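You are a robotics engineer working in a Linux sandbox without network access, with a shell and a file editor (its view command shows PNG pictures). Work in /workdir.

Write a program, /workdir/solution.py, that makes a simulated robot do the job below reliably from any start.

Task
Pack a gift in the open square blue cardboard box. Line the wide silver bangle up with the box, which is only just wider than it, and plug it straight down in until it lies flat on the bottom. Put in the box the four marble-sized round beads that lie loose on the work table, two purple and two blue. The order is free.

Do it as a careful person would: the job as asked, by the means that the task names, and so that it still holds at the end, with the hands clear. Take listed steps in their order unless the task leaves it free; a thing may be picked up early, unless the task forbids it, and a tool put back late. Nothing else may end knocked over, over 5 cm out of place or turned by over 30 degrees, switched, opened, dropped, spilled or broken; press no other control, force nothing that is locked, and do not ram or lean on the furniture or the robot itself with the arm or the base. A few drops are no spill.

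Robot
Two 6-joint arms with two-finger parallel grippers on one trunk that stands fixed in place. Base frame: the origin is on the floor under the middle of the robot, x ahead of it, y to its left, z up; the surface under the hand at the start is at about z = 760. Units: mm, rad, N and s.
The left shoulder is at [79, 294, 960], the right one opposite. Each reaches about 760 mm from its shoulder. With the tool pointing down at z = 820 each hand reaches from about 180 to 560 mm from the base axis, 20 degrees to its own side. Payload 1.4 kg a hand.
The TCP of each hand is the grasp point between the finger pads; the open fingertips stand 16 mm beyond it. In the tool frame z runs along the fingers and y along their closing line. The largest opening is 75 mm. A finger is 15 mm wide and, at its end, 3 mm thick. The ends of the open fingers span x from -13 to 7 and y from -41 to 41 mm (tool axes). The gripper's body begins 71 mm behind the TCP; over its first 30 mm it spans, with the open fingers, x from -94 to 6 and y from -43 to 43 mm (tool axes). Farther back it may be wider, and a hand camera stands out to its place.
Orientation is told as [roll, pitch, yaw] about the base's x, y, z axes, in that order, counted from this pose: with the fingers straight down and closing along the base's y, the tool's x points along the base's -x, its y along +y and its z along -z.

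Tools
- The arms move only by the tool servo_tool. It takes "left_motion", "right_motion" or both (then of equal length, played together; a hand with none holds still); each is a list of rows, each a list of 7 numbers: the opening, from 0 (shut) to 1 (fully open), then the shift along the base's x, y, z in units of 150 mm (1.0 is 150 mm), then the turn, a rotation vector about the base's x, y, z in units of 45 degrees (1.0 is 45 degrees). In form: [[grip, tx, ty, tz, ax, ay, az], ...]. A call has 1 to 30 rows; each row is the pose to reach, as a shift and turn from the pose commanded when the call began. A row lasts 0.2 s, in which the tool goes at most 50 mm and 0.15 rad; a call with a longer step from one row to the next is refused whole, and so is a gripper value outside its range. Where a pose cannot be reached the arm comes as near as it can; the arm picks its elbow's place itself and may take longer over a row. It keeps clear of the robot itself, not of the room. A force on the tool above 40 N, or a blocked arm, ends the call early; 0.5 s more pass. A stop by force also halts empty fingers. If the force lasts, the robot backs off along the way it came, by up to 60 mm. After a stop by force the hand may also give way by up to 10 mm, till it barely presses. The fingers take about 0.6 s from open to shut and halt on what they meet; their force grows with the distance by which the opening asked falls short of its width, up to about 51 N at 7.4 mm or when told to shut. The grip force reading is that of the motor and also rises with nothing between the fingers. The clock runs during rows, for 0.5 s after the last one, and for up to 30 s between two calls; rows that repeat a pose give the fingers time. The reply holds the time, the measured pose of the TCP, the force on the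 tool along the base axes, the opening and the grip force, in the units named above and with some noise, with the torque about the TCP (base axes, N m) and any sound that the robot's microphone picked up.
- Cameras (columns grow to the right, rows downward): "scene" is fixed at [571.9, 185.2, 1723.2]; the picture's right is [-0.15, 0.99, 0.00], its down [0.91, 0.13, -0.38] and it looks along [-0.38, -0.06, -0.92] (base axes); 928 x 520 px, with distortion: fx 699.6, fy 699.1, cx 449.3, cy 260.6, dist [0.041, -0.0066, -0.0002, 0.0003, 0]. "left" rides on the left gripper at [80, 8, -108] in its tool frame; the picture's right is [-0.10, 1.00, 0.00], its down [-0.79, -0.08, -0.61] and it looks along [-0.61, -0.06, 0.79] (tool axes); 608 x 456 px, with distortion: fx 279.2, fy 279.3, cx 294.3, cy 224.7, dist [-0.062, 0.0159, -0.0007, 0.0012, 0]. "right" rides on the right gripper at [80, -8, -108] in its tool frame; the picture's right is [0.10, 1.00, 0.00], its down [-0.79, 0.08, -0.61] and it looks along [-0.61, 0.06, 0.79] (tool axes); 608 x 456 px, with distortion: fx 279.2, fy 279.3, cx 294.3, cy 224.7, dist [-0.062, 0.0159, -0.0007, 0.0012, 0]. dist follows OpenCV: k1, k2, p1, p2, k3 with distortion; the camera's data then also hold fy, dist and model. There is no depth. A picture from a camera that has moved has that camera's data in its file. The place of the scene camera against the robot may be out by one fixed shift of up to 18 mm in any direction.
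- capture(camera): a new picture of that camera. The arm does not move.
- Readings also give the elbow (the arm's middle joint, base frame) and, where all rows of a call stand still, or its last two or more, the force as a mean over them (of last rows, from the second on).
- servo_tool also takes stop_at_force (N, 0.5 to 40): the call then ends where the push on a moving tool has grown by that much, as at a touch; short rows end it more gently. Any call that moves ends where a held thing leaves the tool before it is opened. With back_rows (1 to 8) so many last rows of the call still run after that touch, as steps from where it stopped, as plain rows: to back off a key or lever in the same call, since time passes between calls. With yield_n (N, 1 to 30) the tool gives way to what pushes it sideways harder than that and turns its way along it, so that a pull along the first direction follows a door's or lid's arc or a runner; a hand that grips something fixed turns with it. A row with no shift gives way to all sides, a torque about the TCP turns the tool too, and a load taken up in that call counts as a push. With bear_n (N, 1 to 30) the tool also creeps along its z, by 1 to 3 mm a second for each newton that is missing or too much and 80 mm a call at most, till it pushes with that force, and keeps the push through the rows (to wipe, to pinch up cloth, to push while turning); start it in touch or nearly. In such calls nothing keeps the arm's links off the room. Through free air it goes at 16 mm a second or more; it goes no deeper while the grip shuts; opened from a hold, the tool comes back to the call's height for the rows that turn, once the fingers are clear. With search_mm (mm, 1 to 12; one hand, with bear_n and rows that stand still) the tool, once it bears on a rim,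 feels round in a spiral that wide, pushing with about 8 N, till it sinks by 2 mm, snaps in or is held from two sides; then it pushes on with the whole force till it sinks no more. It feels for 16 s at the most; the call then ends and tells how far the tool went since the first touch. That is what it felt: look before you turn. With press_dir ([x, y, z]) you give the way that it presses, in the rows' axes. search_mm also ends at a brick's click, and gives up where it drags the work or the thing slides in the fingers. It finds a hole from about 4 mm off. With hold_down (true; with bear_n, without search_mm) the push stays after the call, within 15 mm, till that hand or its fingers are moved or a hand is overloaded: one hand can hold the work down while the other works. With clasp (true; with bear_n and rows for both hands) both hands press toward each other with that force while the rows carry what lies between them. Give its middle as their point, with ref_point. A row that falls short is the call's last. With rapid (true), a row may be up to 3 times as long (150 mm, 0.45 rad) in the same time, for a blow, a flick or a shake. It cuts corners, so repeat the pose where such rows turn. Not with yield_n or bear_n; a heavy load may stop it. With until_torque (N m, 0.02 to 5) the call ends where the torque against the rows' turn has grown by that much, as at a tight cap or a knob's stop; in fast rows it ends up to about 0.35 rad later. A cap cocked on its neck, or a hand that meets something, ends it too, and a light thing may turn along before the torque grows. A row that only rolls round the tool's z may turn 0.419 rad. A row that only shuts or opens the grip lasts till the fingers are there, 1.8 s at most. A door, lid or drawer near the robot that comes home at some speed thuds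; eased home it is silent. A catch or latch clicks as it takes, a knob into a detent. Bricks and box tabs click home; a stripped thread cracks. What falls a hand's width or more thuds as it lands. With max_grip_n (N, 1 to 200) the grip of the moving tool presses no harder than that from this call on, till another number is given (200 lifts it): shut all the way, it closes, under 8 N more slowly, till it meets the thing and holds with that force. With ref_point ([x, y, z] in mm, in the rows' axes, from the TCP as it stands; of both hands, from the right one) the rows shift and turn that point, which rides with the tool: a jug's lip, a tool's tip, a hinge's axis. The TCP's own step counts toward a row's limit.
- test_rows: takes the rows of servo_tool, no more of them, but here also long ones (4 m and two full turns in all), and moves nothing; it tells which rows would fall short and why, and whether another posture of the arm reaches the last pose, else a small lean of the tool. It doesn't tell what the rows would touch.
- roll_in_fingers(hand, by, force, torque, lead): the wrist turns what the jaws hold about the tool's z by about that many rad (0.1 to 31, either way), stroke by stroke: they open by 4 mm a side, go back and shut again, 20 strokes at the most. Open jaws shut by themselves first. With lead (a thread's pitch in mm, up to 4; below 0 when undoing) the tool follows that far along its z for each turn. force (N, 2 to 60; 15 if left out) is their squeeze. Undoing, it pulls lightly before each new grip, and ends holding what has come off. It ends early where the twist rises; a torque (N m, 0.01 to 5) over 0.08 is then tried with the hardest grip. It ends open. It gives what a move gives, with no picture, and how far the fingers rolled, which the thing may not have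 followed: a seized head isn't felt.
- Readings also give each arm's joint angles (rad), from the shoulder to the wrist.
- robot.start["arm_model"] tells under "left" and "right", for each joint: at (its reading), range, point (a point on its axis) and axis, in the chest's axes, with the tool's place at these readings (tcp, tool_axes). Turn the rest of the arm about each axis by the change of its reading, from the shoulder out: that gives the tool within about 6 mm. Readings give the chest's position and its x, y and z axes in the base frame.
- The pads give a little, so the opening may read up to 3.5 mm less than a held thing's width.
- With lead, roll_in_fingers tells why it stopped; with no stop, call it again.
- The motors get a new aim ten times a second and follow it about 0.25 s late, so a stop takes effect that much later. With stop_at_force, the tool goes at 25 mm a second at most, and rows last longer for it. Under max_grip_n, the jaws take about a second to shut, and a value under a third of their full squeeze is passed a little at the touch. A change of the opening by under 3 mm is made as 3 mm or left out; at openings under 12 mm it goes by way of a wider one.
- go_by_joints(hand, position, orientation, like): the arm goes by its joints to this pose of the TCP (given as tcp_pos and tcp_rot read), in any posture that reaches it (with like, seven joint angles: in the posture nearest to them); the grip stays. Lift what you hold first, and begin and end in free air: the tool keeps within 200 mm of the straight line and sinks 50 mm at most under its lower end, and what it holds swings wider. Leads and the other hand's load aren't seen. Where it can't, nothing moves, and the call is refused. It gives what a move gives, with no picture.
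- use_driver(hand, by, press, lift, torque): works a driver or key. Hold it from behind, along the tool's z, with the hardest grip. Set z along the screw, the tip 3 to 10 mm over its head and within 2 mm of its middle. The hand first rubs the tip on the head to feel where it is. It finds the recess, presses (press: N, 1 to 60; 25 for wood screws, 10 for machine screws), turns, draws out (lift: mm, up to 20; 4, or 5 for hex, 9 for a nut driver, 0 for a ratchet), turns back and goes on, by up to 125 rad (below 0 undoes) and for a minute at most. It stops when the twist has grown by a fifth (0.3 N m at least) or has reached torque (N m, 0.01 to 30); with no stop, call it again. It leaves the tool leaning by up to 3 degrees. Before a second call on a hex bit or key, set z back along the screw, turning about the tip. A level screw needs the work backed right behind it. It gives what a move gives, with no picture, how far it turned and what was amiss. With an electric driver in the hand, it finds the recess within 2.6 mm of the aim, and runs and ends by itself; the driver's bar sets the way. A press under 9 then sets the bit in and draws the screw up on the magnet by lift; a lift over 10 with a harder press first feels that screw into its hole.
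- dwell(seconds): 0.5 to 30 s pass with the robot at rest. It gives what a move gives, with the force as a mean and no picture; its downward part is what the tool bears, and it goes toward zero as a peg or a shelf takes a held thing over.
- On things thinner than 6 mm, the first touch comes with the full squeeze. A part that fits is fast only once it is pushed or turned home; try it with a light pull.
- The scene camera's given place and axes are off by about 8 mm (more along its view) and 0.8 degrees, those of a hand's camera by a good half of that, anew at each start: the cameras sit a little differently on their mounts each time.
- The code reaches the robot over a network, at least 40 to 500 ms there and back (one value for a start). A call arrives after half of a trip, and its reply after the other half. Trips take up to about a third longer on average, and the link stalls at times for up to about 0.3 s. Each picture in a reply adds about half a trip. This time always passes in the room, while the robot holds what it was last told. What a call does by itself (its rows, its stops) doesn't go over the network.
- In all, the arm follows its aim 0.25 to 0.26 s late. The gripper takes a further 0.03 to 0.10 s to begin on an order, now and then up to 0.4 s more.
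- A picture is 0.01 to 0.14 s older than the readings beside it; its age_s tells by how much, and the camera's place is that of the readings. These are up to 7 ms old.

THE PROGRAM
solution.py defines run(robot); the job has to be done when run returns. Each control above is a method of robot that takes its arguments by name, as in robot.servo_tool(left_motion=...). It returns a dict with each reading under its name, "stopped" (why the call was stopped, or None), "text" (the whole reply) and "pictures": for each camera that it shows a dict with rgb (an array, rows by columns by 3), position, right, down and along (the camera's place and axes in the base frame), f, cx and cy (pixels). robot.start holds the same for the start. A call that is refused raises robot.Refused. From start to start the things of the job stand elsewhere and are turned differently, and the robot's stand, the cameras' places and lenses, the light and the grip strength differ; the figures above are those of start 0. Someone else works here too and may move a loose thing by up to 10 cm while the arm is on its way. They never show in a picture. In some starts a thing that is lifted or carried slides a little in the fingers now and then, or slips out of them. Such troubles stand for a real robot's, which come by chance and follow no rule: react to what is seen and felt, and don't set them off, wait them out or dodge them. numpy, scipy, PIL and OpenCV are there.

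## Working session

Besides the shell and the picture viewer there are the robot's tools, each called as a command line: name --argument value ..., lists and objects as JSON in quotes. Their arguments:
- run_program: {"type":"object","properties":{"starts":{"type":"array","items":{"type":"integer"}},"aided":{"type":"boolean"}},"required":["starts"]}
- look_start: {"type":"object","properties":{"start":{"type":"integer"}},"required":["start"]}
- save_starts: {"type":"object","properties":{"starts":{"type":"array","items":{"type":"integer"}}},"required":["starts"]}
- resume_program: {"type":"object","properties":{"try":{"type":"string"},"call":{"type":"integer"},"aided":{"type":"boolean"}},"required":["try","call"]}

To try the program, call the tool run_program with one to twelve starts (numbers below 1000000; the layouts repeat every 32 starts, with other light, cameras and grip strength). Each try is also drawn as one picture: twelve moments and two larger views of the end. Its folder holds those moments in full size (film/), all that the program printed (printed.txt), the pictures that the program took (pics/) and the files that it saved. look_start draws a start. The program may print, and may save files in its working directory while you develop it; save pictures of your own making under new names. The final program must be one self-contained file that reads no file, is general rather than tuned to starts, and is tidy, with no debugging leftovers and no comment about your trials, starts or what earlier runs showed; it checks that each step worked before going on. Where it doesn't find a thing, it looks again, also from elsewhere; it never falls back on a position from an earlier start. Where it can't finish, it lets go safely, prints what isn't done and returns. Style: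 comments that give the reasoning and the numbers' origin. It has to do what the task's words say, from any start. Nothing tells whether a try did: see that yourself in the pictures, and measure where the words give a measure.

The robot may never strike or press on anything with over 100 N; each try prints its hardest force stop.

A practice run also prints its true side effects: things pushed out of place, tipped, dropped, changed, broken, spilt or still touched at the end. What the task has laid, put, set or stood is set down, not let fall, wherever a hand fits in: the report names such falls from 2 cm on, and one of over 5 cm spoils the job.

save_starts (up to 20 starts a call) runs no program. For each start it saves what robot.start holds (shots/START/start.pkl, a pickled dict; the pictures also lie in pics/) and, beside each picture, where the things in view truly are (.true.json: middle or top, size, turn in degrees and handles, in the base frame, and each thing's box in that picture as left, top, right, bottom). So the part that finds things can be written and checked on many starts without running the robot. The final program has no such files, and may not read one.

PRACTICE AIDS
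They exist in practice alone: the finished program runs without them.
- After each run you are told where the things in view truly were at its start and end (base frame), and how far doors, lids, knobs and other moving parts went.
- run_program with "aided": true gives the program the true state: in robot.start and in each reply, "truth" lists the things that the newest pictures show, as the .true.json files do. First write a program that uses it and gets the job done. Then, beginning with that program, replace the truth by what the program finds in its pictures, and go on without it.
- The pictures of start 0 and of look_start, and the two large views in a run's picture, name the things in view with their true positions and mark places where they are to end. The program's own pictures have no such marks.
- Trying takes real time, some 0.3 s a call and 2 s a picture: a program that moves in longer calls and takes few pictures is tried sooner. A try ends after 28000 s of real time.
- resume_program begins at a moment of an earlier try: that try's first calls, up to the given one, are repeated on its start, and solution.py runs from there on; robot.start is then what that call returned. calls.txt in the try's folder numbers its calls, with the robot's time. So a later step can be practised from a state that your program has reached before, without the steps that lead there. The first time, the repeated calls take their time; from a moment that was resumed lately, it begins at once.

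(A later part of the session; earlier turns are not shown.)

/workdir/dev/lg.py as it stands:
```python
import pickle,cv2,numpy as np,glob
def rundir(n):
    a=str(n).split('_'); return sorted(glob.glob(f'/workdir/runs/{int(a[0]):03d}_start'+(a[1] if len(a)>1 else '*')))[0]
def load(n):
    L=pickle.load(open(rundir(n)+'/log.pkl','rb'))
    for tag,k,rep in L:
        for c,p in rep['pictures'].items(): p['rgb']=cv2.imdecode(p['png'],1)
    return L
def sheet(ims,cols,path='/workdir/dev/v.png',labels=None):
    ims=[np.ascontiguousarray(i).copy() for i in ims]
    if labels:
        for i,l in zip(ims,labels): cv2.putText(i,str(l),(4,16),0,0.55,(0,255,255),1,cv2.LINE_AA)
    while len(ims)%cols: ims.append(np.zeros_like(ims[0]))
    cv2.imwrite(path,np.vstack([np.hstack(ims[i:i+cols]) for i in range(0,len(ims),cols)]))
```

```bash
cd /workdir/dev; sed -n 1,360p p4_job.py
```

```text
# --------------------------------------------------------------------------------------- job

HOVER = 55.0                 # over a thing for the first look: safe even if the readings are 20 mm off
CARRY = 45.0                 # a carried thing's underside: over the box's walls, but too low for a hard fall
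PARK = np.array([CLEAR_X_ABOVE, 515.0, 950.0])   # the left hand's; out of the scene camera's way
MOVED_AT_MOST = 140.0        # someone may move a thing by 100 mm, and the cameras may disagree by 40
# A lean of 10 to 15 degrees puts the fingertips right under the soft wrist joint, and suits the
# fingers' shape and the camera; more of it lengthens the reach.
TILTS = np.array([10, 15, 5, 20, 0, 25, 30, 35]) * DEG
SWERVES = np.array([0, 25, -25, 50, -50, 75, -75, 100, -100]) * DEG
BEAD_OPENING, INSIDE_OPENING = 34.0, 26.0
GRIP_DEPTH = 12.0            # how far the tips reach into the bangle
DIP = 14 * DEG               # lowers the bangle's leading edge by 6 mm where it meets a corner's walls
PLUG_FORCE = 32.0            # push fits take up to 25 N, and friction adds some to the reading

# What a hand holds: its kind, a bead's middle or that of the bangle's top, the bangle's axis (both
# in tool axes), the opening that it was gripped at, and whether it has been down in the box's mouth.
Load = namedtuple("Load", "kind point axis width in_mouth", defaults=[False])


def tilt_of(axes):
    return np.arccos(np.clip(-axes[2, 2], -1, 1))


def level(vector):
    return unit(vector * [1, 1, 0])


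def righted(axes, axis):
    """Tool axes, turned so that `axis`, which leans by up to 30 degrees, comes upright."""
    return turn(np.cross(axis, UP)) @ axes


def pinch_point(axes, x, depth):
    """The point between the fingers, at `x` in tool axes, that is `depth` over their tips."""
    return np.array([x, 0.0, TIP_Z + (depth + (TIP_X - x) * axes[2, 0]) / axes[2, 2]])


def bead_pinch(axes):
    """Where a bead's middle is to be when the tips rest on the table."""
    return pinch_point(axes, 0.0, BEAD_RADIUS)


def bangle_pinch(axes):
    """Where the middle of the bangle's top is to be, so that both edges of each finger's back
    meet its wall.  That follows from the fingers' shape: x = -2.5 upright, +0.5 at 25 degrees."""
    return pinch_point(axes, -2.5 + 3.0 * tilt_of(axes) / (25 * DEG), GRIP_DEPTH)


def finger_points(width):
    """Points on the edges of the fingers' last 40 mm, in tool axes."""
    return np.vstack([finger_section(width, side, z) for side in (-1, 1) for z in range(16, -25, -4)])


def stances(arm, place, tilts=TILTS, swerves=SWERVES):
    """Tool axes, best first, with which an arm can work at a place on the table and over it."""
    for swerve in swerves:
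        for tilt in tilts:
            axes = hand_axes(arm.bearing(place) + swerve, tilt)
            high, low = (np.r_[place[:2], TABLE_Z + height] for height in (75, 10))
            if arm.can_reach(high, axes) and arm.can_reach(low, axes) and arm.is_clear(low, axes):
                yield axes


class Job:
    """Keeps a rough map of the things and does one step at a time, each from a fresh look."""

    def __init__(self, robot):
        self.robot = robot
        self.arms = [Arm(robot, "left"), Arm(robot, "right")]
        self.arm = None                      # the arm at work; the map is as that arm sees things
        self.load = None
        self.origin = None                   # where to put it back, and with which tool axes
        self.box, self.bangle, self.beads = None, None, []
        self.scene = None                    # the last survey's picture, until something goes wrong
        self.shoved = np.zeros(3)            # the sum of the ways that the box was shoved
        self.seated = False
        self.packed = []                     # the beads last seen in the box, from its middle

    # ---- finding things

    def survey(self):
        self.park()
        self.scene = View(self.robot.capture(camera="scene")["pictures"]["scene"])
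        if not self.notes_box(self.scene, DEG, 10.0):
            self.sweep(self.notes_box, "the box")
        if not self.seated:
            self.notes_bangle(self.scene, 0.45, np.inf)
        self.notes_beads(self.scene)

    def in_box(self, place, margin=0.0):
        return np.abs((place - self.box.place) @ self.box.axes)[:2].max() < BOX_HALF + margin

    def notes_box(self, view, tilt_spread=4 * DEG, height_spread=15.0):
        box = find_box(view, tilt_spread, height_spread, 0.5)
        if box is not None:
            self.box = box
            self.note_packed(view)
        return box is not None

    def note_packed(self, view):
        self.packed = [bead - self.box.place for bead in find_packed(view, self.box)]

    def notes_bangle(self, view, least_score=0.38, within=350.0):
        ring = find_bangle(view, least_score, view.place, within)
        # One that lies flat is at least 25 mm off, even at a corner.
        self.bangle = ring.place if ring and not self.in_box(ring.place, 22.0) else None
        return self.bangle is not None

    def notes_beads(self, view):
        self.beads = [bead for bead in find_beads(view) if not self.in_box(bead)]
        return bool(self.beads)

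    def sweep(self, notes, name):
        """Looks over the table with the hands' cameras until `notes(view)` finds its thing."""
        for arm, outward in zip(self.arms, (1, -1)):
            self.park(but=arm)
            self.rise(arm, HOVER + BEAD_RADIUS)
            for radius, bearing in ((400, 40), (400, 12), (400, -16), (400, -44), (260, -44), (260, 0), (260, 40)):
                axes = hand_axes(outward * bearing * DEG, 0.0)
                place = np.r_[arm.chain.pivots[0, :2] - radius * axes[:2, 0], TABLE_Z + 150]
                if arm.is_clear(place, axes):
                    arm.go(place, axes, within=12.0)
                    if notes(arm.look()):
                        return
        raise Missing(f"{name} can't be found")

    def see_box(self, view, lifted_by=np.inf):
        """Measures the box in a picture of the working hand, and levels that arm by it, unless it
        is tipped or `lifted_by` so much.  Half of its outline has to do: the bangle hides the rest."""
        arm = self.arm
        spread = (1.5 if arm.levelled else 5.0) * DEG
        expected = np.r_[self.box.place[:2], arm.table_at_box]
        box = fit_box(view, expected, self.box.axes, spread, 6.0) if arm.levelled else None
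        box = box or find_box(view, spread, 15.0, 0.55)
        if box is None or np.arccos(box.axes[2, 2]) > 3 * spread or box.place[2] > expected[2] + lifted_by:
            return False
        self.box = arm.level_by(box)
        return True

    def look_at_box(self):
        """From 90 mm up with open fingers; from farther back if the box is out of reach."""
        arm = self.arm
        self.rise(arm, HOVER + BEAD_RADIUS)
        arm.set_opening(OPENING)
        back = level(arm.chain.pivots[0] - self.box.place)
        for distance, height in ((0, 90), (40, 90), (80, 110), (120, 130), (170, 130)):
            place = self.box.place + back * distance + UP * height
            poses = (hand_axes(arm.bearing(place), tilt) for tilt in TILTS[:6])
            axes = next((axes for axes in poses if arm.can_reach(place, axes)), None)
            if axes is not None:
                arm.go(place, axes)
                if self.see_box(arm.look()):
                    view = arm.view()
                    self.note_packed(view)
                    return view
        raise Setback(f"the {arm.side} hand doesn't see the box")

    def look_into_box(self):
        """With the arm at work, or else the nearer one."""
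        if self.arm is None:
            return self.take_over(min(self.arms, key=lambda arm: gap(arm.chain.pivots[0], self.box.place)))
        return self.look_at_box()

    # ---- moving about

    def rise(self, arm, height):
        """Straight up to at least this height; close to the robot's body also away from it."""
        place = np.maximum(arm.place, [CLEAR_X_ABOVE, -np.inf, arm.table + height])
        if np.linalg.norm(place - arm.place) > 5:
            arm.go(place, arm.axes, 80.0, 6.0)

    def park(self, but=None):
        self.arm = None
        for arm, outward in zip(self.arms, (1, -1)):
            place = PARK * [1, outward, 1]
            if arm is not but and gap(arm.place, place) > 30:
                self.rise(arm, HOVER + BEAD_RADIUS)
                arm.go(place, hand_axes(outward * 50 * DEG, 0.0), within=12.0)

    def take_over(self, arm):
        """Brings an arm to work, and shifts the map by how differently it sees the box."""
        self.park(but=arm)
        self.arm, before = arm, self.box.place
        if not arm.levelled:
            self.look_at_box()
        view = self.look_at_box()
        if gap(before, self.box.place) < 45:
            for place in self.beads + ([] if self.bangle is None else [self.bangle]):
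                place += self.box.place - before
        return view

    def room(self, points, but=None):
        """The least distance from these points to the box and the loose beads, but for one."""
        half = np.array([BOX_HALF, BOX_HALF, BOX_HEIGHT / 2])
        outside = np.abs((points - self.box.place) @ self.box.axes - UP * half[2]) - half
        distances = [np.linalg.norm(np.maximum(outside, 0), axis=1) + np.minimum(outside.max(1), 0)]
        distances += [np.linalg.norm(points - bead, axis=1) - BEAD_RADIUS for bead in self.beads if bead is not but]
        return np.min(distances)

    def stance_at(self, arm, place, tilts=TILTS):
        """The best way to get fingers and camera to a loose thing, or None."""
        best, most = None, -np.inf
        for axes in stances(arm, place, tilts):
            camera = arm.mount[0]
            points = np.vstack([finger_points(BEAD_OPENING), np.linspace(camera, bead_pinch(axes), 20)[:-2],
                                camera + 25 * np.vstack([np.eye(3), -np.eye(3)])])
            room = min(self.room((points - bead_pinch(axes)) @ axes.T + place, place), 6.0)
            if room > most:
                best, most = axes, room
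                if room == 6.0:
                    break
        return best

    def stances_in_box(self, arm):
        """Leans of over 25 degrees show too little of the box's inside: they are the last resort."""
        upright = any(True for each in self.arms for _ in stances(each, self.box.place, TILTS[:6], SWERVES[:1]))
        return stances(arm, self.box.place, TILTS[:6] if upright else TILTS, SWERVES[:1])

    def plan(self, arms, places, same_tilt):
        """Chooses an arm and a thing.  Returns them, the stance there, and the stance at the box,
        which is None if that arm can only hand the thing on to the other."""
        def effort(option):
            # Up to 500 mm either arm works with ease, and a change of arms isn't worth its time.
            reach = max(gap(option[0].chain.pivots[0], place) for place in (option[1], self.box.place))
            return max(reach, 500.0), option[0] is not self.arm, reach

        options = sorted(((arm, place) for arm in arms for place in places), key=effort)
        for arm, place in options:
            for at_box in islice(self.stances_in_box(arm), None if same_tilt else 1):
                axes = self.stance_at(arm, place, [tilt_of(at_box)] if same_tilt else TILTS)
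                if axes is not None:
                    return arm, place, axes, at_box
        for arm, place in sorted(options, key=lambda option: gap(option[0].chain.pivots[0], option[1])):
            axes = self.stance_at(arm, place)
            if axes is not None:
                return arm, place, axes, None
        raise Setback("neither arm reaches what is left")

    def choose(self, places, same_tilt):
        """Brings the best arm to work, and plans again with what that arm has seen."""
        arm = self.plan(self.arms, places, same_tilt)[0]
        if arm is not self.arm:
            self.take_over(arm)
        return self.plan([arm], places, same_tilt)[1:]

    def free_spot(self, axes):
        """A bare place on the table that both arms reach with ease, and tool axes for the working
        arm to put its load there, which it holds level with `axes`."""
        def merit(spot):
            disc = np.vstack([circle(spot, UP, radius, 24) for radius in (0, 20, 40, 55)])
            bare = is_plain(self.scene.sample(self.scene.pixel(disc), self.scene.tint)).mean()
            reach = max(gap(spot, arm.chain.pivots[0]) for arm in self.arms)
            return min(self.room(disc), 25.0) + 100 * bare - 0.1 * reach

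        spots = [np.array([x, y, TABLE_Z]) for x in range(320, 461, 14) for y in range(-140, 141, 14)]
        for spot in sorted(spots, key=merit, reverse=True):
            for there in stances(self.arm, spot, [min(tilt_of(axes), 30 * DEG)], SWERVES[:1]):
                return spot, there
        raise Setback(f"the {self.arm.side} arm reaches no free place")

    # ---- holding things

    def check_hold(self):
        if abs(self.arm.width - self.load.width) > 7:
            kind, self.load = self.load.kind, None
            raise Setback(f"the {kind} has left the fingers")

    def underside(self, axes):
        """From the TCP to the middle of the load's underside.  The fingers taper, so they spread by
        1 mm for each 2 mm that the bangle slides down them."""
        if self.load.kind == "bead":
            return axes @ self.load.point - UP * BEAD_RADIUS
        slide = 2 * max(self.arm.width - self.load.width - 0.3, 0.0)
        return axes @ (self.load.point - self.load.axis * (BANGLE_HEIGHT + slide))

    def load_place(self):
        return self.arm.place + self.underside(self.arm.axes)

    def over(self, place, rise, axes):
        """Where the TCP has to be for the load's underside to be `rise` over a place."""
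        return place + UP * rise - self.underside(axes)

    def carry(self, place, rise, axes, speed=100.0, within=5.0):
        self.arm.go(self.over(place, rise, axes), axes, speed, within)
        self.check_hold()

    def let_go(self):
        """A bead is let go little by little and by 2 mm a side only: fingers that snap open
        overshoot, and would kick its neighbours and the light box."""
        arm, load, self.load = self.arm, self.load, None
        steps = [-2.5, -2.5, 1.0, 1.0, 4.5] if load.kind == "bead" else [-16.0]
        arm.set_opening(*(load.width + step for step in steps))
        self.rise(arm, HOVER + BEAD_RADIUS)

    def put_down(self, spot, axes):
        """Sets the load down on the bare table."""
        spot = np.r_[spot[:2], self.arm.table]
        self.carry(spot, CARRY, axes)
        self.carry(spot, 12.0, axes, 60.0)
        self.arm.touch_down(self.over(spot, 0.0, axes), axes)
        self.let_go()

    def put_aside(self, axes):
        """Puts the load where either arm can take it anew."""
        self.put_down(*self.free_spot(axes))
        self.scene = None

    # ---- the bangle

    def see_bangle(self, near, within, least_score):
        ring = find_bangle(self.arm.look(), least_score, near, within)
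        if ring is None:
            raise Setback("the bangle isn't where it was seen")
        return ring.place

    def bangle_on_table(self, near):
        """Once the table has been touched its height is known, so one picture places the bangle."""
        start = np.r_[near[:2], self.arm.table + BANGLE_HEIGHT]
        starts = [(start + step * level(self.arm.axes[:, 0]), UP) for step in (0, -4, 4)]
        ring = best_rim(self.arm.look(), starts, 0.7 * DEG, (6.0, 6.0, 0.3))
        if ring is None:
            raise Setback("the bangle isn't round the fingers")
        return ring.place

    def spread(self):
        """Grips the bangle from inside, which leaves the gripping faces 44 to 52 mm apart."""
        self.arm.set_opening(OPENING, max_grip_n=200.0)
        if not 40 < self.arm.width < 58:
            self.arm.set_opening(INSIDE_OPENING)
            raise Setback("the fingers didn't catch the bangle")

    def take_bangle(self, axes):
        """Takes it from inside: the box leaves no room for fingers outside it, and a grip on one
        wall alone would push it in askew.  Returns False if it has been moved meanwhile."""
        arm, pinch = self.arm, bangle_pinch(axes)
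        arm.set_opening(OPENING)
        arm.go(self.bangle + UP * HOVER - axes @ pinch, axes)
        before, self.bangle = self.bangle, self.see_bangle(self.bangle, MOVED_AT_MOST, 0.3)
        if gap(before, self.bangle) > 30:
            return False
        arm.table = self.bangle[2] - BANGLE_HEIGHT
        arm.go(self.bangle + UP * 25 - axes @ pinch, axes, 60.0)
        top = self.see_bangle(self.bangle, 25.0, 0.25)
        arm.set_opening(INSIDE_OPENING)
        arm.move(top - axes @ pinch, axes, 60.0)
        arm.table = arm.touch_down(top - UP * (BANGLE_HEIGHT - GRIP_DEPTH) - axes @ pinch, axes)
        top = self.bangle_on_table(top)
        # Tips that rub on the table while they spread would drag the hand aside.
        for _ in range(3):
            arm.go(top - axes @ pinch, axes, 30.0, np.inf)
            top = self.bangle_on_table(top)
            if np.abs((top - arm.point(pinch)) @ arm.axes).max() < 2.5:
                break
        self.spread()
        top = self.bangle_on_table(top - arm.axes[:, 1] * ((top - arm.place) @ arm.axes[:, 1]))
        self.load = Load("bangle", arm.axes.T @ (top - arm.place), arm.axes.T @ UP, arm.width)
        self.origin, self.bangle = (top, axes), None
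        self.carry(top, CARRY - BANGLE_HEIGHT, axes, 60.0)
        return True
```

```bash
cd /workdir/dev; sed -n 360,700p p4_job.py; cat trace.py
```

```text
        return True

    def look_past_bangle(self):
        """A picture in which the held bangle is marked as covering what lies behind it."""
        view, axis = self.arm.look(), self.arm.axes @ self.load.axis
        bottom = circle(self.load_place(), axis, BANGLE_RIM, 24)
        top = bottom + axis * BANGLE_HEIGHT
        for i in range(24):
            view.cover(np.array([top[i], top[i - 1], bottom[i], bottom[i - 1]]), 5)
        return view

    def from_mouth(self):
        """Where the middle of the load's underside is from that of the box's mouth."""
        return self.load_place() - self.box.place - UP * BOX_HEIGHT

    def corner(self, axes):
        """The level way to a corner of the box, and tool axes that dip the bangle toward it.
        A way across the arm is best: mainly its first joint moves then, so the height holds.
        Each try shifts the box by about 15 mm, so a second one goes back the other way."""
        outward = level(self.box.place - self.arm.chain.pivots[0])
        ways = level(BOX_CORNERS[:4] @ self.box.axes.T)
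        for way in sorted(ways, key=lambda way: abs(way @ outward + 0.01) + 0.1 * way @ self.shoved):
            dipped = turn(np.cross(UP, way) * DIP) @ axes
            if self.arm.can_reach(self.over(self.box.place, BOX_HEIGHT + 10, dipped), dipped):
                return way, dipped
        raise Setback("the arm can't dip the bangle into the box")

    def dip(self, way, axes):
        """Lowers the bangle's leading edge into the box, 4 mm short of the corner's walls.  Its
        middle stays 2 mm over the mouth, so it doesn't stick yet."""
        aim, height = -4.0 * way, 20
        for _ in range(8):
            speed, within = (100.0, 5.0) if height == 20 else (40.0, np.inf)
            self.carry(self.box.place + aim, BOX_HEIGHT + height, axes, speed, within)
            if height == 2 or self.from_mouth()[2] < 8:
                self.load = self.load._replace(in_mouth=True)
            if not self.see_box(self.look_past_bangle(), lifted_by=8.0):
                raise Setback("the box isn't seen on the table under the bangle")
            offset = self.from_mouth()
            miss = gap(offset, aim)
            if miss < 3.5 and -1 < offset[2] < 3.5:
                return
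            height = 20 if miss > 10 else 12 if miss > 3 or offset[2] > 16 else 2
        raise Setback("the bangle can't be lined up with the box")

    def shove(self, way, axes):
        """Leans the dipped edge against both walls of the corner, so that the light box slides a
        few mm into line.  Returns False if the edge rode over the walls instead."""
        for _ in range(2):
            before = self.box.place
            self.arm.move(self.over(before + 8.0 * way, BOX_HEIGHT + 2, axes), axes, 20.0)
            self.check_hold()
            # The box may be tipped now, so it must not serve as a level.
            box = fit_box(self.look_past_bangle(), before + 4.0 * way, self.box.axes, 1.5 * DEG, 3.0, 8.0, 0.5)
            if box is None:
                break
            self.box = box
            offset = self.from_mouth()
            if offset @ way > 4.5:
                return False
            if (box.place - before) @ way > 2 and abs(offset @ np.cross(UP, way)) < 2.5:
                break
        return True

    def level_off(self, way, dipped, axes):
        """Levels the bangle in the box's mouth, where the fit holds it about 3 mm down.  The arm
        strays by 5 mm on such a turn, so all the while it bears down and leans into the corner."""
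        start, swing = self.load_place(), turn_vector(axes @ dipped.T)
        end = np.r_[start[:2], self.box.place[2] + BOX_HEIGHT - 4] + 10.0 * way
        course = []
        for row in range(1, 23):
            leaning, levelled = min(row / 7, 1.0), np.clip((row - 7) / 13, 0.0, 1.0)
            now = turn(swing * levelled) @ dipped
            course.append((self.over(start + leaning * (end - start), 0.0, now), now, 8.0 * leaning))
        self.arm.steer(course)

    def plug_bangle(self, axes):
        """The box is about 1 mm a side wider than the bangle, the arm hits a place to 2 or 3 mm,
        and a bangle that lands on the rim sticks there.  So it is lined up by touch, with one
        edge dipped into a corner, and only then levelled and pushed straight down."""
        for _ in range(3):
            way, dipped = self.corner(axes)
            self.dip(way, dipped)
            self.shoved += way
            if self.shove(way, dipped):
                self.level_off(way, dipped, axes)
                self.push_home(axes)
                return
            self.carry(self.load_place(), 15.0, dipped, 40.0)
        raise Setback("the bangle doesn't find the box's mouth")

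    def push_home(self, axes):
        self.check_hold()
        self.arm.press(self.from_mouth()[2] + BOX_HEIGHT - BOX_FLOOR, axes, PLUG_FORCE)
        self.let_go()

    def levelling(self):
        """Tool axes near the present ones that hold the bangle level."""
        return righted(self.arm.axes, self.arm.axes @ self.load.axis)

    def lift_off(self):
        """Lifts the bangle straight off the box.  If the light box comes along, the fit already
        holds, so the bangle is pushed home instead.  Returns whether it is still in the hand."""
        arm, self.load = self.arm, self.load._replace(in_mouth=False)
        self.carry(np.r_[self.load_place()[:2], arm.table_at_box], CARRY, arm.axes, 40.0)
        box = find_box(self.look_past_bangle(), 5 * DEG, 25.0, 0.5)
        if box is None or box.place[2] > arm.table_at_box + 12:
            self.push_home(self.levelling())
        return self.load is not None

    def is_sunk(self, ring, height, lean):
        """Whether the bangle is in the box, within these limits of lying flat on its bottom."""
        offset = ring.place - self.box.place - UP * (BOX_FLOOR + BANGLE_HEIGHT)
        return ring.seen > 0.6 and np.hypot(*offset[:2]) < 6 and offset[2] < height and ring.axis[2] > np.cos(lean)

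    def grip_at_box(self, ring):
        """Grips a bangle that may lean, with the closing line along its level diameter, so that
        it sits in the fingers as a flat one does."""
        def misfit(axes):
            up = righted(axes, ring.axis)[2]
            return max(abs(up[1]) + 0.5 * abs(up[0] + np.sin(12 * DEG)), 0.08)

        def place(height):
            return ring.place + ring.axis * height - axes @ bangle_pinch(righted(axes, ring.axis))

        arm = self.arm
        axes = min(stances(arm, ring.place), key=misfit, default=None)
        if axes is None:
            raise Setback(f"the {arm.side} arm doesn't reach the bangle")
        for height, opening in ((45.0, OPENING), (25.0, INSIDE_OPENING)):
            arm.set_opening(opening)
            arm.go(place(height), axes, 60.0)
            # From here it may be seen almost edge-on; then the earlier look has to do.
            again = find_bangle_at_box(arm.look(), self.box)
            if again and gap(again.place, ring.place) < 20:
                ring = again
        self.origin = self.free_spot(righted(axes, ring.axis))
        arm.go(place(0.0), axes, 40.0, np.inf)
        point, axis = arm.axes.T @ (ring.place - arm.place) * [1, 0, 1], arm.axes.T @ ring.axis
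        self.spread()
        self.load = Load("bangle", point, axis, arm.width, gap(ring.place, self.box.place) < 15)

    def right_bangle(self, ring):
        """A bangle that only stands too high is pushed home.  One that leans on the rim would jam
        under a push, so it is put back on the table for a new start."""
        self.grip_at_box(ring)
        if self.is_sunk(ring, 12.0, 8 * DEG):
            self.push_home(self.levelling())
        else:
            self.back_off()

    def bangle_step(self):
        """Does the next thing for the bangle.  Returns True once it lies on the box's bottom."""
        if self.bangle is None:
            # Only a bangle that has been in the hand can be in or on the box.
            ring = None if self.origin is None else find_bangle_at_box(self.look_into_box(), self.box)
            # A picture tells its height to about 1 mm and its lean to about 2 degrees.
            self.seated = ring is not None and self.is_sunk(ring, 2.2, 3.5 * DEG)
            if ring is None:
                self.sweep(self.notes_bangle, "the bangle")
            elif not self.seated:
                self.right_bangle(ring)
            return self.seated
        _, axes, at_box = self.choose([self.bangle], same_tilt=True)
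        if self.take_bangle(axes):
            if at_box is None:
                self.put_aside(axes)
            else:
                self.plug_bangle(at_box)
        return False

    # ---- the beads

    def see_bead(self, near, within):
        beads = find_beads(self.arm.look(), least_seen=0.3)
        seen = [bead for bead in beads if gap(bead, near) < within and not self.in_box(bead)]
        if not seen:
            raise Setback("a bead isn't where it was seen")
        return min(seen, key=lambda bead: gap(bead, near))

    def take_bead(self, place, axes):
        """Takes it with the tips on the table.  Returns False if it has been moved meanwhile."""
        arm, pinch = self.arm, bead_pinch(axes)
        arm.set_opening(BEAD_OPENING, max_grip_n=200.0)
        arm.go(place + UP * HOVER - axes @ pinch, axes)
        bead = self.see_bead(place, MOVED_AT_MOST)
        self.beads = [other for other in self.beads if other is not place and gap(other, bead) > 2 * BEAD_RADIUS]
        if gap(bead, place) > 30:
            self.beads.append(bead)
            return False
        arm.go(bead + UP * 24 - axes @ pinch, axes, 60.0)
        bead = self.see_bead(bead, 12.0)
        for _ in range(4):
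            arm.move(bead + UP * 8 - axes @ pinch, axes, 60.0)
            arm.table = arm.touch_down(bead - axes @ pinch, axes)
            bead = self.see_bead(bead, 25.0)
            if gap(bead, arm.point(pinch)) < 3.0:
                break
        else:
            raise Setback("the fingers don't get round the bead")
        point = arm.axes.T @ (bead - arm.place) * [1, 0, 1]
        arm.set_opening(0.0, max_grip_n=20.0)
        # The pads give by up to 3.5 mm.
        if not 11 < arm.width < 19:
            arm.set_opening(BEAD_OPENING)
            raise Setback("the fingers missed the bead")
        self.load, self.origin = Load("bead", point, None, arm.width), (bead, axes)
        self.carry(bead, CARRY - BEAD_RADIUS, axes, 80.0, 6.0)
        return True

    def see_box_under_bead(self):
        view, bead = self.arm.look(), self.arm.point(self.load.point)
        view.cover(circle(bead, unit(bead - view.place), BEAD_RADIUS, 16), 6)
        if not self.see_box(view):
            raise Setback("the box isn't to be seen under the bead")
        return view

    def best_spot(self, others, axes):
        """Where on the box's floor, from its middle, bead and fingers keep clear of the bangle and
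        best clear of the other beads; of equal places the outermost, which leaves room for the next."""
        middle = self.box.place + UP * (BOX_FLOOR + BEAD_RADIUS)
        fingers = (finger_points(self.load.width + 4) - self.load.point) @ axes.T
        low = fingers[fingers[:, 2] < BANGLE_HEIGHT - BEAD_RADIUS + 2]

        def merit(offset):
            wall = BANGLE_INNER - np.linalg.norm((low + offset)[:, :2], axis=1).max()
            spot = middle + offset
            room = [gap(spot, other) - 2 * BEAD_RADIUS for other in others]
            room += [np.linalg.norm(spot + fingers - other, axis=1).min() - BEAD_RADIUS for other in others]
            return min(room + [8.0]) + 0.1 * np.linalg.norm(offset) + 3 * min(wall - 3, 0)

        return max((np.array([x, y, 0.0]) for x in range(-16, 17, 2) for y in range(-16, 17, 2)), key=merit)

    def lower_bead(self, axes):
        """Lowers the bead inside the bangle until it touches.  Returns how far over the floor that is."""
        for _ in range(3):
            aimed = self.box.place
            self.carry(aimed, CARRY, axes)
            view = self.see_box_under_bead()
            if gap(aimed, self.box.place) < 15:
                break
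        hidden = [bead for bead in (self.box.place + each for each in self.packed) if not view.shows(view.pixel(bead))]
        spot = self.best_spot(find_packed(view, self.box) + hidden, axes)
        for _ in range(3):
            self.carry(self.box.place + spot, BOX_HEIGHT + 4, axes, 60.0)
            self.see_box_under_bead()
            if gap(self.from_mouth(), spot) < 4:
                break
        self.arm.touch_down(self.over(self.box.place + spot, BOX_FLOOR, axes), axes)
        self.check_hold()
        return self.from_mouth()[2] + BOX_HEIGHT - BOX_FLOOR

    def set_bead(self, axes):
        """Sets the bead down on the box's floor.  Where it or a finger lands on another bead, that
        one rolls aside, and the next try is planned from a new picture."""
        for _ in range(5):
            if self.lower_bead(axes) < 6.0 and gap(self.load_place(), self.box.place) < BANGLE_INNER - BEAD_RADIUS:
                before = len(self.packed)
                self.let_go()
                self.look_at_box()
                if len(self.packed) <= before:
                    raise Setback("the hand's camera doesn't see one more bead in the box")
                return
            self.carry(np.r_[self.load_place()[:2], self.box.place[2]], CARRY, axes, 60.0, 8.0)
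        raise Setback("the bead doesn't get down to the box's floor")

    def bead_step(self):
        """Does the next thing for the beads.  Returns True once all are seen in the box."""
        for look in (self.survey, self.look_into_box, lambda: self.sweep(self.notes_beads, "a bead")):
            if not self.beads and len(self.packed) < BEAD_COUNT:
                look()
        if len(self.packed) == BEAD_COUNT:
            return True
        place, axes, at_box = self.choose(self.beads, same_tilt=False)
        if self.take_bead(place, axes):
            if at_box is None:
                self.put_aside(axes)
            else:
                self.set_bead(at_box)
        return False

    # ---- the whole

    def back_off(self):
        """Frees the hand: the load goes back on the table."""
        self.scene = None
        if self.load is None:
            return
        self.check_hold()
        if self.load.in_mouth and not self.lift_off():
            return
        self.carry(np.r_[self.load_place()[:2], self.arm.table], CARRY, self.arm.axes, 60.0)
        self.put_down(*self.origin)

    def work(self, step, most):
        """Repeats a step until it reports that its part is done, `most` times at most."""
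        for _ in range(most):
            try:
                if self.load is not None:
                    self.back_off()
                if self.scene is None:
                    self.survey()
                if step():
                    return
            except Missing as missing:
                print(missing)
                return
            except Setback as setback:
                print(setback)
                self.scene = None

    def put_down_here(self):
        if self.load is not None:
            self.put_down(self.load_place(), self.arm.axes)

    def finish(self):
        for last in (self.back_off, self.put_down_here, self.park):
            try:
                last()
            except Setback as setback:
                print(setback)
        if not self.seated:
            print("Not done: the bangle isn't seen on the bottom of the box.")
        if len(self.packed) < BEAD_COUNT:
            print(f"Not done: only {len(self.packed)} of the {BEAD_COUNT} beads are seen in the box.")


def run(robot):
    job = Job(robot)
    # The bangle goes first, as a bead might come to lie under its edge.  Each thing takes one
    # step, or two if it changes hands, and a last one checks; the rest is room for setbacks.
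    job.work(job.bangle_step, 12)
    job.work(job.bead_step, 30)
    job.finish()


# ---- dev tracing
import pickle as _pk, time as _tm
np.set_printoptions(precision=1, suppress=True, linewidth=200)
_LOG = []
_OUT = []
def _say(*a):
    _OUT.append(' '.join(str(x) for x in a))
_print = print
def print(*a):
    _say('##', *a); _print(*a)
class _Robot:
    def __init__(s, r):
        s._r = r; s.start = r.start; s.Refused = r.Refused; s.n = 0; s.last = r.start; s.truth = None
        _LOG.append(('start', _pack(r.start)))
    def __getattr__(s, name):
        def call(**k):
            rep = getattr(s._r, name)(**k); s.n += 1
            if name != 'test_rows': _LOG.append((name, s.n, {a: b for a, b in k.items()}, _pack(rep)))
            if name == 'servo_tool': s.last = rep
            if name == 'test_rows': _say(f'[{s.n}] test', rep['text'][:150])
            if name == 'capture':
                _say(f'[{s.n}] capture', k['camera']); rep['pictures'][k['camera']]['n'] = s.n; s.truth = rep.get('truth')
            return rep
        return call
def _pack(rep):
    rep = dict(rep)
    rep['pictures'] = {c: {k: v for k, v in p.items() if k != 'rgb'} for c, p in rep.get('pictures', {}).items()}
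    return rep
_VIEWS = []
_vinit = View.__init__
def _view_init(s, picture, *a, **k):
    _vinit(s, picture, *a, **k); s.n = picture.get('n', 0); s.pic = {k: v for k, v in picture.items() if k != 'rgb'}; s.found = []; s.info = {}
    _VIEWS.append(s)
    for v in _VIEWS[:-6]:
        if v.size[0] < 700: v.image = v.light = v.tint = None
View.__init__ = _view_init
def _wrap(name):
    f = globals()[name]
    def g(view, *a, **k):
        t = _tm.process_time(); _wrap.depth += 1
        try: r = f(view, *a, **k)
        finally: _wrap.depth -= 1
        if _wrap.depth == 0:
            for x in (r if isinstance(r, list) else [r]):
                if x is not None: view.found.append(('Bead', (x, x, 1)) if isinstance(x, np.ndarray) else (type(x).__name__, tuple(x)))
            def d(x):
                if x is None: return 'None'
                if isinstance(x, Box): return f'Box {x.place} yaw {np.degrees(np.arctan2(x.axes[1,0],x.axes[0,0]))%90:.1f} lean {x.axes[:2,2]/DEG} {x.seen:.2f}'
                if isinstance(x, Ring): return f'Ring {x.place} lean {x.axis[:2]/DEG} {x.seen:.2f}'
                return f'Bead {x}'
            _say(f'     {name}', ' | '.join(d(x) for x in (r if isinstance(r, list) else [r])), f'({_tm.process_time()-t:.1f}s)')
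        return r
    globals()[name] = g
_wrap.depth = 0
for _n in ('fit_box', 'find_box', 'fit_rim', 'best_rim', 'find_bangle', 'find_beads', 'find_packed', 'find_bangle_at_box'): _wrap(_n)
_aview = Arm.view
def _arm_view(s):
    v = _aview(s); v.info = dict(side=s.side, place=s.place, axes=s.axes, width=s.width, mount=s.mount, lean=s.lean, joints=s.joints); return v
Arm.view = _arm_view
_move, _open = Arm.move, Arm.set_opening
def _arm_move(s, place, axes, speed, **k):
    d = place - s.place; r = _move(s, place, axes, speed, **k); L = s.robot.last
    _say(f'[{s.robot.n}] t={L["t"]:.0f} {s.side[0]} to', place, 'rpy', Rotation.from_matrix(axes @ TOOL_DOWN).as_euler('xyz') / DEG, 'd', d, 'err', s.place - place, turn_vector(s.axes @ axes.T) / DEG, 'F', L[s.side + '_force'], 'w', s.width, (r or '')[:200], L.get('sound', ''))
    return r
def _arm_open(s, *openings, **k):
    opening = openings[-1]
    if opening == s.opening: return
    p = s.place; _open(s, *openings, **k); L = s.robot.last
    _say(f'[{s.robot.n}] t={L["t"]:.0f} {s.side[0]} opening {opening:.0f} -> {s.width} force', L[s.side + '_grasp_force'], 'moved', s.place - p, 'F', L[s.side + '_force'], L['stopped'] or '', L.get('sound', ''))
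Arm.move, Arm.set_opening = _arm_move, _arm_open
_follow = Arm.follow
def _arm_follow(s, commands, **k):
    import sys
    p, A = s.place, s.axes; r = _follow(s, commands, **k); L = s.robot.last
    if sys._getframe(1).f_code.co_name == 'press' or sys._getframe(2).f_code.co_name == 'level_off':
        _say(f'[{s.robot.n}] t={L["t"]:.0f} {s.side[0]} press moved', s.place - p, 'turned', turn_vector(s.axes @ A.T) / DEG, 'F', L[s.side + '_force'], L[s.side + '_ft_torque'], 'w', s.width, (r or '')[:200], L.get('sound', ''))
    return r
Arm.follow = _arm_follow
_run = run
def run(robot):
    try: _run(_Robot(robot))
    except Exception:
        import traceback; _say(traceback.format_exc()); _print(traceback.format_exc()[-600:])
    finally:
        open('trace.txt', 'w').write('\n'.join(_OUT) + '\n')
        _pk.dump(dict(log=_LOG, views=[dict(n=v.n, pic=v.pic, place=v.place, axes=v.axes, table=v.table, found=v.found, info=v.info, covered=cv2.imencode('.png', v.covered)[1]) for v in _VIEWS if v.found or v.info or v.size[0] > 700]), open('trace.pkl', 'wb'))
```

```bash
cd /workdir/dev; ls ../runs | tail -8; cat probe_body.py; cat txt.py; grep -n "test" ../runs/033_start75/trace.txt | cut -c1-200 | awk '{ $1=""; print }' | sort | uniq -c | sort -rn | head -20
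```

```text
031_start77
031_start78
031_start79
032_start11
033_start108
033_start43
033_start75
033_start97

def run(robot):
    import re
    arm = Arm(robot, "left")
    for z in (760, 830, 950):
        for bearing in (-50, -20, 0, 30):
            out = []
            for tilt in (0, 10, 20):
                for swerve in (-50, -25, 0, 25, 50):
                    axes = hand_axes((bearing + swerve) * DEG, tilt * DEG)
                    radii = np.arange(300, 130, -10)
                    rows = [np.r_[1, (np.r_[arm.chain.pivots[0, :2] + r * np.array([np.cos(bearing * DEG), np.sin(bearing * DEG)]), z] - arm.place) / 150,
                                  turn_vector(axes @ arm.axes.T) / ROW_TURN].tolist() for r in radii]
                    text = robot.test_rows(left_motion=rows)['text']
                    m = re.search(r'row (\d+)', text)
                    if z == 760 and bearing == 0 and tilt == 10 and swerve == 0: print(text[:600])
                    out.append(f"{radii[int(m.group(1)) - 1] if m and 'left hand would fall short' in text else 0:3d}{'b' if 'body' in text else ' '}")
                out.append('|')
            print(z, f'{bearing:4d}', *out)
import sys,pickle,numpy as np,re
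from lg import rundir
np.set_printoptions(precision=3,suppress=True,linewidth=200)
L=pickle.load(open(rundir(sys.argv[1])+'/trace.pkl','rb'))['log']
want=set(map(int,sys.argv[2:]))
for e in L[1:]:
    if e[1] in want and e[0]=='servo_tool':
        side='left' if 'left_motion' in e[2] else 'right'
        rows=np.array(e[2][side+'_motion']); r=e[3]
        extra=[l for l in r['text'].split('\n') if not re.match(r'(left_|right_|t:|chest)',l)]
        print(e[1],'t',r['t'],'rows',len(rows),'last',(rows[-1,1:4]*150).round(1),(rows[-1,4:]*45).round(1),'pos',r[side+'_tcp_pos'],'q',r[side+'_joint angles'],'stopped',r['stopped'],'|',' '.join(extra)[:330])
if 0 in want:
    m=L[0][1]['arm_model']['left']; print(np.array(m['range']).T, np.array(m['point']))
    115  test every row is in reach
     13  test left hand would fall short: row 1 (row 1: the arm would meet the robot's body; short by 34.0 mm and 0.052 rad; no clear posture reaches the last pose
     12  test left hand would fall short: row 1 (row 1: the arm would meet the robot's body; short by 12.0 mm and 0.035 rad; no clear posture reaches the last pose
     11  test left hand would fall short: row 1 (row 1: the arm would meet the robot's body; short by 53.0 mm and 0.105 rad; no clear posture reaches the last pose
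     11  test left hand would fall short: row 1 (row 1: the arm would meet the robot's body; short by 43.0 mm and 0.122 rad; no clear posture reaches the last pose
     11  test left hand would fall short: row 1 (row 1: the arm would meet the robot's body; short by 24.0 mm and 0.035 rad; no clear posture reaches the last pose
     11  test left hand would fall short: row 1 (row 1: the arm would meet the robot's body; short by 12.0 mm and 0.017 rad; no clear posture reaches the last pose
     10  test left hand would fall short: row 1 (row 1: the arm would meet the robot's body; short by 50.0 mm and 0.052 rad; no clear posture reaches the last pose
     10  test left hand would fall short: row 1 (row 1: the arm would meet the robot's body; short by 22.0 mm and 0.07 rad; no clear posture reaches the last pose f
      9  test left hand would fall short: row 1 (row 1: the arm would meet the robot's body; short by 70.0 mm and 0.157 rad; no clear posture reaches the last pose
      9  test left hand would fall short: row 1 (row 1: the arm would meet the robot's body; short by 62.0 mm and 0.209 rad; no clear posture reaches the last pose
      9  test left hand would fall short: row 1 (row 1: the arm would meet the robot's body; short by 62.0 mm and 0.14 rad; no clear posture reaches the last pose f
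      9  test left hand would fall short: row 1 (row 1: the arm would meet the robot's body; short by 61.0 mm and 0.279 rad; no clear posture reaches the last pose
      9  test left hand would fall short: row 1 (row 1: the arm would meet the robot's body; short by 53.0 mm and 0.157 rad; no clear posture reaches the last pose
      9  test left hand would fall short: row 1 (row 1: the arm would meet the robot's body; short by 41.0 mm and 0.175 rad; no clear posture reaches the last pose
      9  test left hand would fall short: row 1 (row 1: the arm would meet the robot's body; short by 40.0 mm and 0.035 rad; no clear posture reaches the last pose
      9  test left hand would fall short: row 1 (row 1: the arm would meet the robot's body; short by 31.0 mm and 0.14 rad; no clear posture reaches the last pose f
      9  test left hand would fall short: row 1 (row 1: the arm would meet the robot's body; short by 25.0 mm and 0.017 rad; no clear posture reaches the last pose
      8  test left hand would fall short: row 1 (row 1: the arm would meet the robot's body; short by 52.0 mm and 0.227 rad; no clear posture reaches the last pose
      8  test left hand would fall short: row 1 (row 1: the arm would meet the robot's body; short by 44.0 mm and 0.07 rad; no clear posture reaches the last pose f
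```

```bash
cd /workdir/dev; cat t_b3.py; cat show.py | head -80; cat ../runs/033_start75/printed.txt | head -40
```

```text
from t_b2 import *
def job(run):
    V,_=views(run); out=[]; crops=[]
    for n,v in sorted(V.items()):
        scene=v['pic']['f']>500
        if not scene and (not v['info'] or not 30<v['info']['width']<38 or any(k!='Bead' for k,_ in v['found'])): continue
        if run=='33_75' and n>500: continue
        w=make(v); least=0.6 if scene else 0.3
        G['is_bead_coloured']=old; A=find_beads(w,least)
        G['is_bead_coloured']=VARS[1]; B=find_beads(w,least)
        p=None if scene else v['info']['place']
        if not scene and not [b for b in B if gap(b,p)<30]: out.append(('miss',run,n))
        for b in B:
            if all(gap(a,b)>5 for a in A):
                c=w.pixel(b); f=fit_bead(w,c,np.linalg.norm(b-w.place))
                out.append(('new',run,n,scene,b,0 if scene else gap(b,p),f and f[2],np.linalg.norm(b-w.place),cv2.getRectSubPix(w.image[...,::-1].astype(np.uint8),(40,40),tuple(map(float,c)))))
    return out
if __name__=='__main__':
    runs=[os.path.basename(d).lstrip('0').replace('start','') for d in sorted(glob.glob('../runs/02[56]_*')+glob.glob('../runs/03[13]_*')) if os.path.exists(d+'/trace.pkl')]
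    cv2.setNumThreads(1)
    with Pool(2) as p: R=sum(p.map(job,runs),[])
    print([r[1:] for r in R if r[0]=='miss']); N=[r for r in R if r[0]=='new']
    print('scene',[(r[1],r[2],r[4].round()) for r in N if r[3]])
    N=sorted([r for r in N if not r[3]],key=lambda r:r[5]); print(len(N),[round(r[5]) for r in N[:60]])
    N=N[:20]+N[20::max(1,len(N)//40)][:40]
    sheet([cv2.resize(r[-1],None,fx=2.5,fy=2.5) for r in N],12,labels=[round(r[5]) for r in N])
"""show.py run n1 n2 ... [-r raw] [-z zoom x0 y0 x1 y1]: pictures with overlays"""
import sys,pickle,glob
from lg import sheet,rundir
exec(open('/workdir/dev/p1_head.py').read()+open('/workdir/dev/p2_vision.py').read())
def views(run):
    d=rundir(run); T=pickle.load(open(d+'/trace.pkl','rb')); out={}
    F=dict(zip([e[1] for e in T['log'] if e[0]=='capture'],sorted(glob.glob(d+'/pics/*.png'),key=lambda f:int(f.split('/')[-1].split('_')[0]))[3:]))
    for v in T['views']:
        if v['n']==0: continue
        v['file']=F[v['n']]
        if v['n'] in out: v['before']=out[v['n']]
        out[v['n']]=v
    return out,T['log']
def picture(v): return dict(v['pic'],rgb=cv2.imread(v['file'])[...,::-1].copy())
def make(v,cover=True):
    w=View(picture(v),v['place'],v['axes'],v['table'])
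    if cover: w.covered=cv2.imdecode(v['covered'],0)
    return w
def draw(w,found,crop=None,z=1.,cover=False,gamma=.7):
    x0,y0,x1,y1=crop or (0,0,*w.size)
    im=(255*(w.image[...,::-1]/255)**gamma).astype(np.uint8)
    if cover: im[cv2.morphologyEx(w.covered,cv2.MORPH_GRADIENT,np.ones((2,2)))>0]=(255,255,0)
    im=cv2.resize(np.ascontiguousarray(im[y0:y1,x0:x1]),None,fx=z,fy=z,interpolation=cv2.INTER_CUBIC)
    def dots(uv,c):
        for q in (uv-[x0,y0]+.5)*z-.5:
            if np.abs(q).max()<5000: cv2.circle(im,tuple(np.round(q*16).astype(int)),12,c,-1,cv2.LINE_AA,4)
    for k,x in found:
        if k=='Box': dots(box_outline(w,x[0],x[1])[1][::3],(0,0,255))
        if k=='Ring': dots(w.pixel(circle(x[0],x[1],BANGLE_RIM,60)),(0,255,0))
        if k=='Bead': dots(w.pixel(circle(x[1],unit(x[1]-w.place),8,16)),(0,255,255))
    return im
if __name__=='__main__':
    a=sys.argv[1:]; raw='-r' in a; cov='-c' in a; a=[x for x in a if x not in('-r','-c')]; crop=None; z=1.; cols=None
    if '-n' in a: i=a.index('-n'); cols=int(a[i+1]); a=a[:i]+a[i+2:]
    if '-z' in a: i=a.index('-z'); z=float(a[i+1]); crop=tuple(map(int,a[i+2:i+6])); a=a[:i]
    V,_=views(a[0]); ns=list(map(int,a[1:]))
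    ims=[draw(make(V[n]),[] if raw else V[n]['found'],crop,z,cov) for n in ns]
    H,W=max(i.shape[0] for i in ims),max(i.shape[1] for i in ims)
    ims=[cv2.copyMakeBorder(i,0,H-i.shape[0],0,W-i.shape[1],0) for i in ims]
    sheet(ims,cols or min(len(ims),max(1,1700//W)),labels=ns)
a bead isn't where it was seen
a bead isn't where it was seen
a bead isn't where it was seen
a bead isn't where it was seen
a bead isn't where it was seen
a bead isn't where it was seen
a bead isn't where it was seen
a bead isn't where it was seen
a bead isn't where it was seen
a bead isn't where it was seen
a bead isn't where it was seen
a bead isn't where it was seen
a bead isn't where it was seen
a bead isn't where it was seen
a bead isn't where it was seen
a bead isn't where it was seen
```

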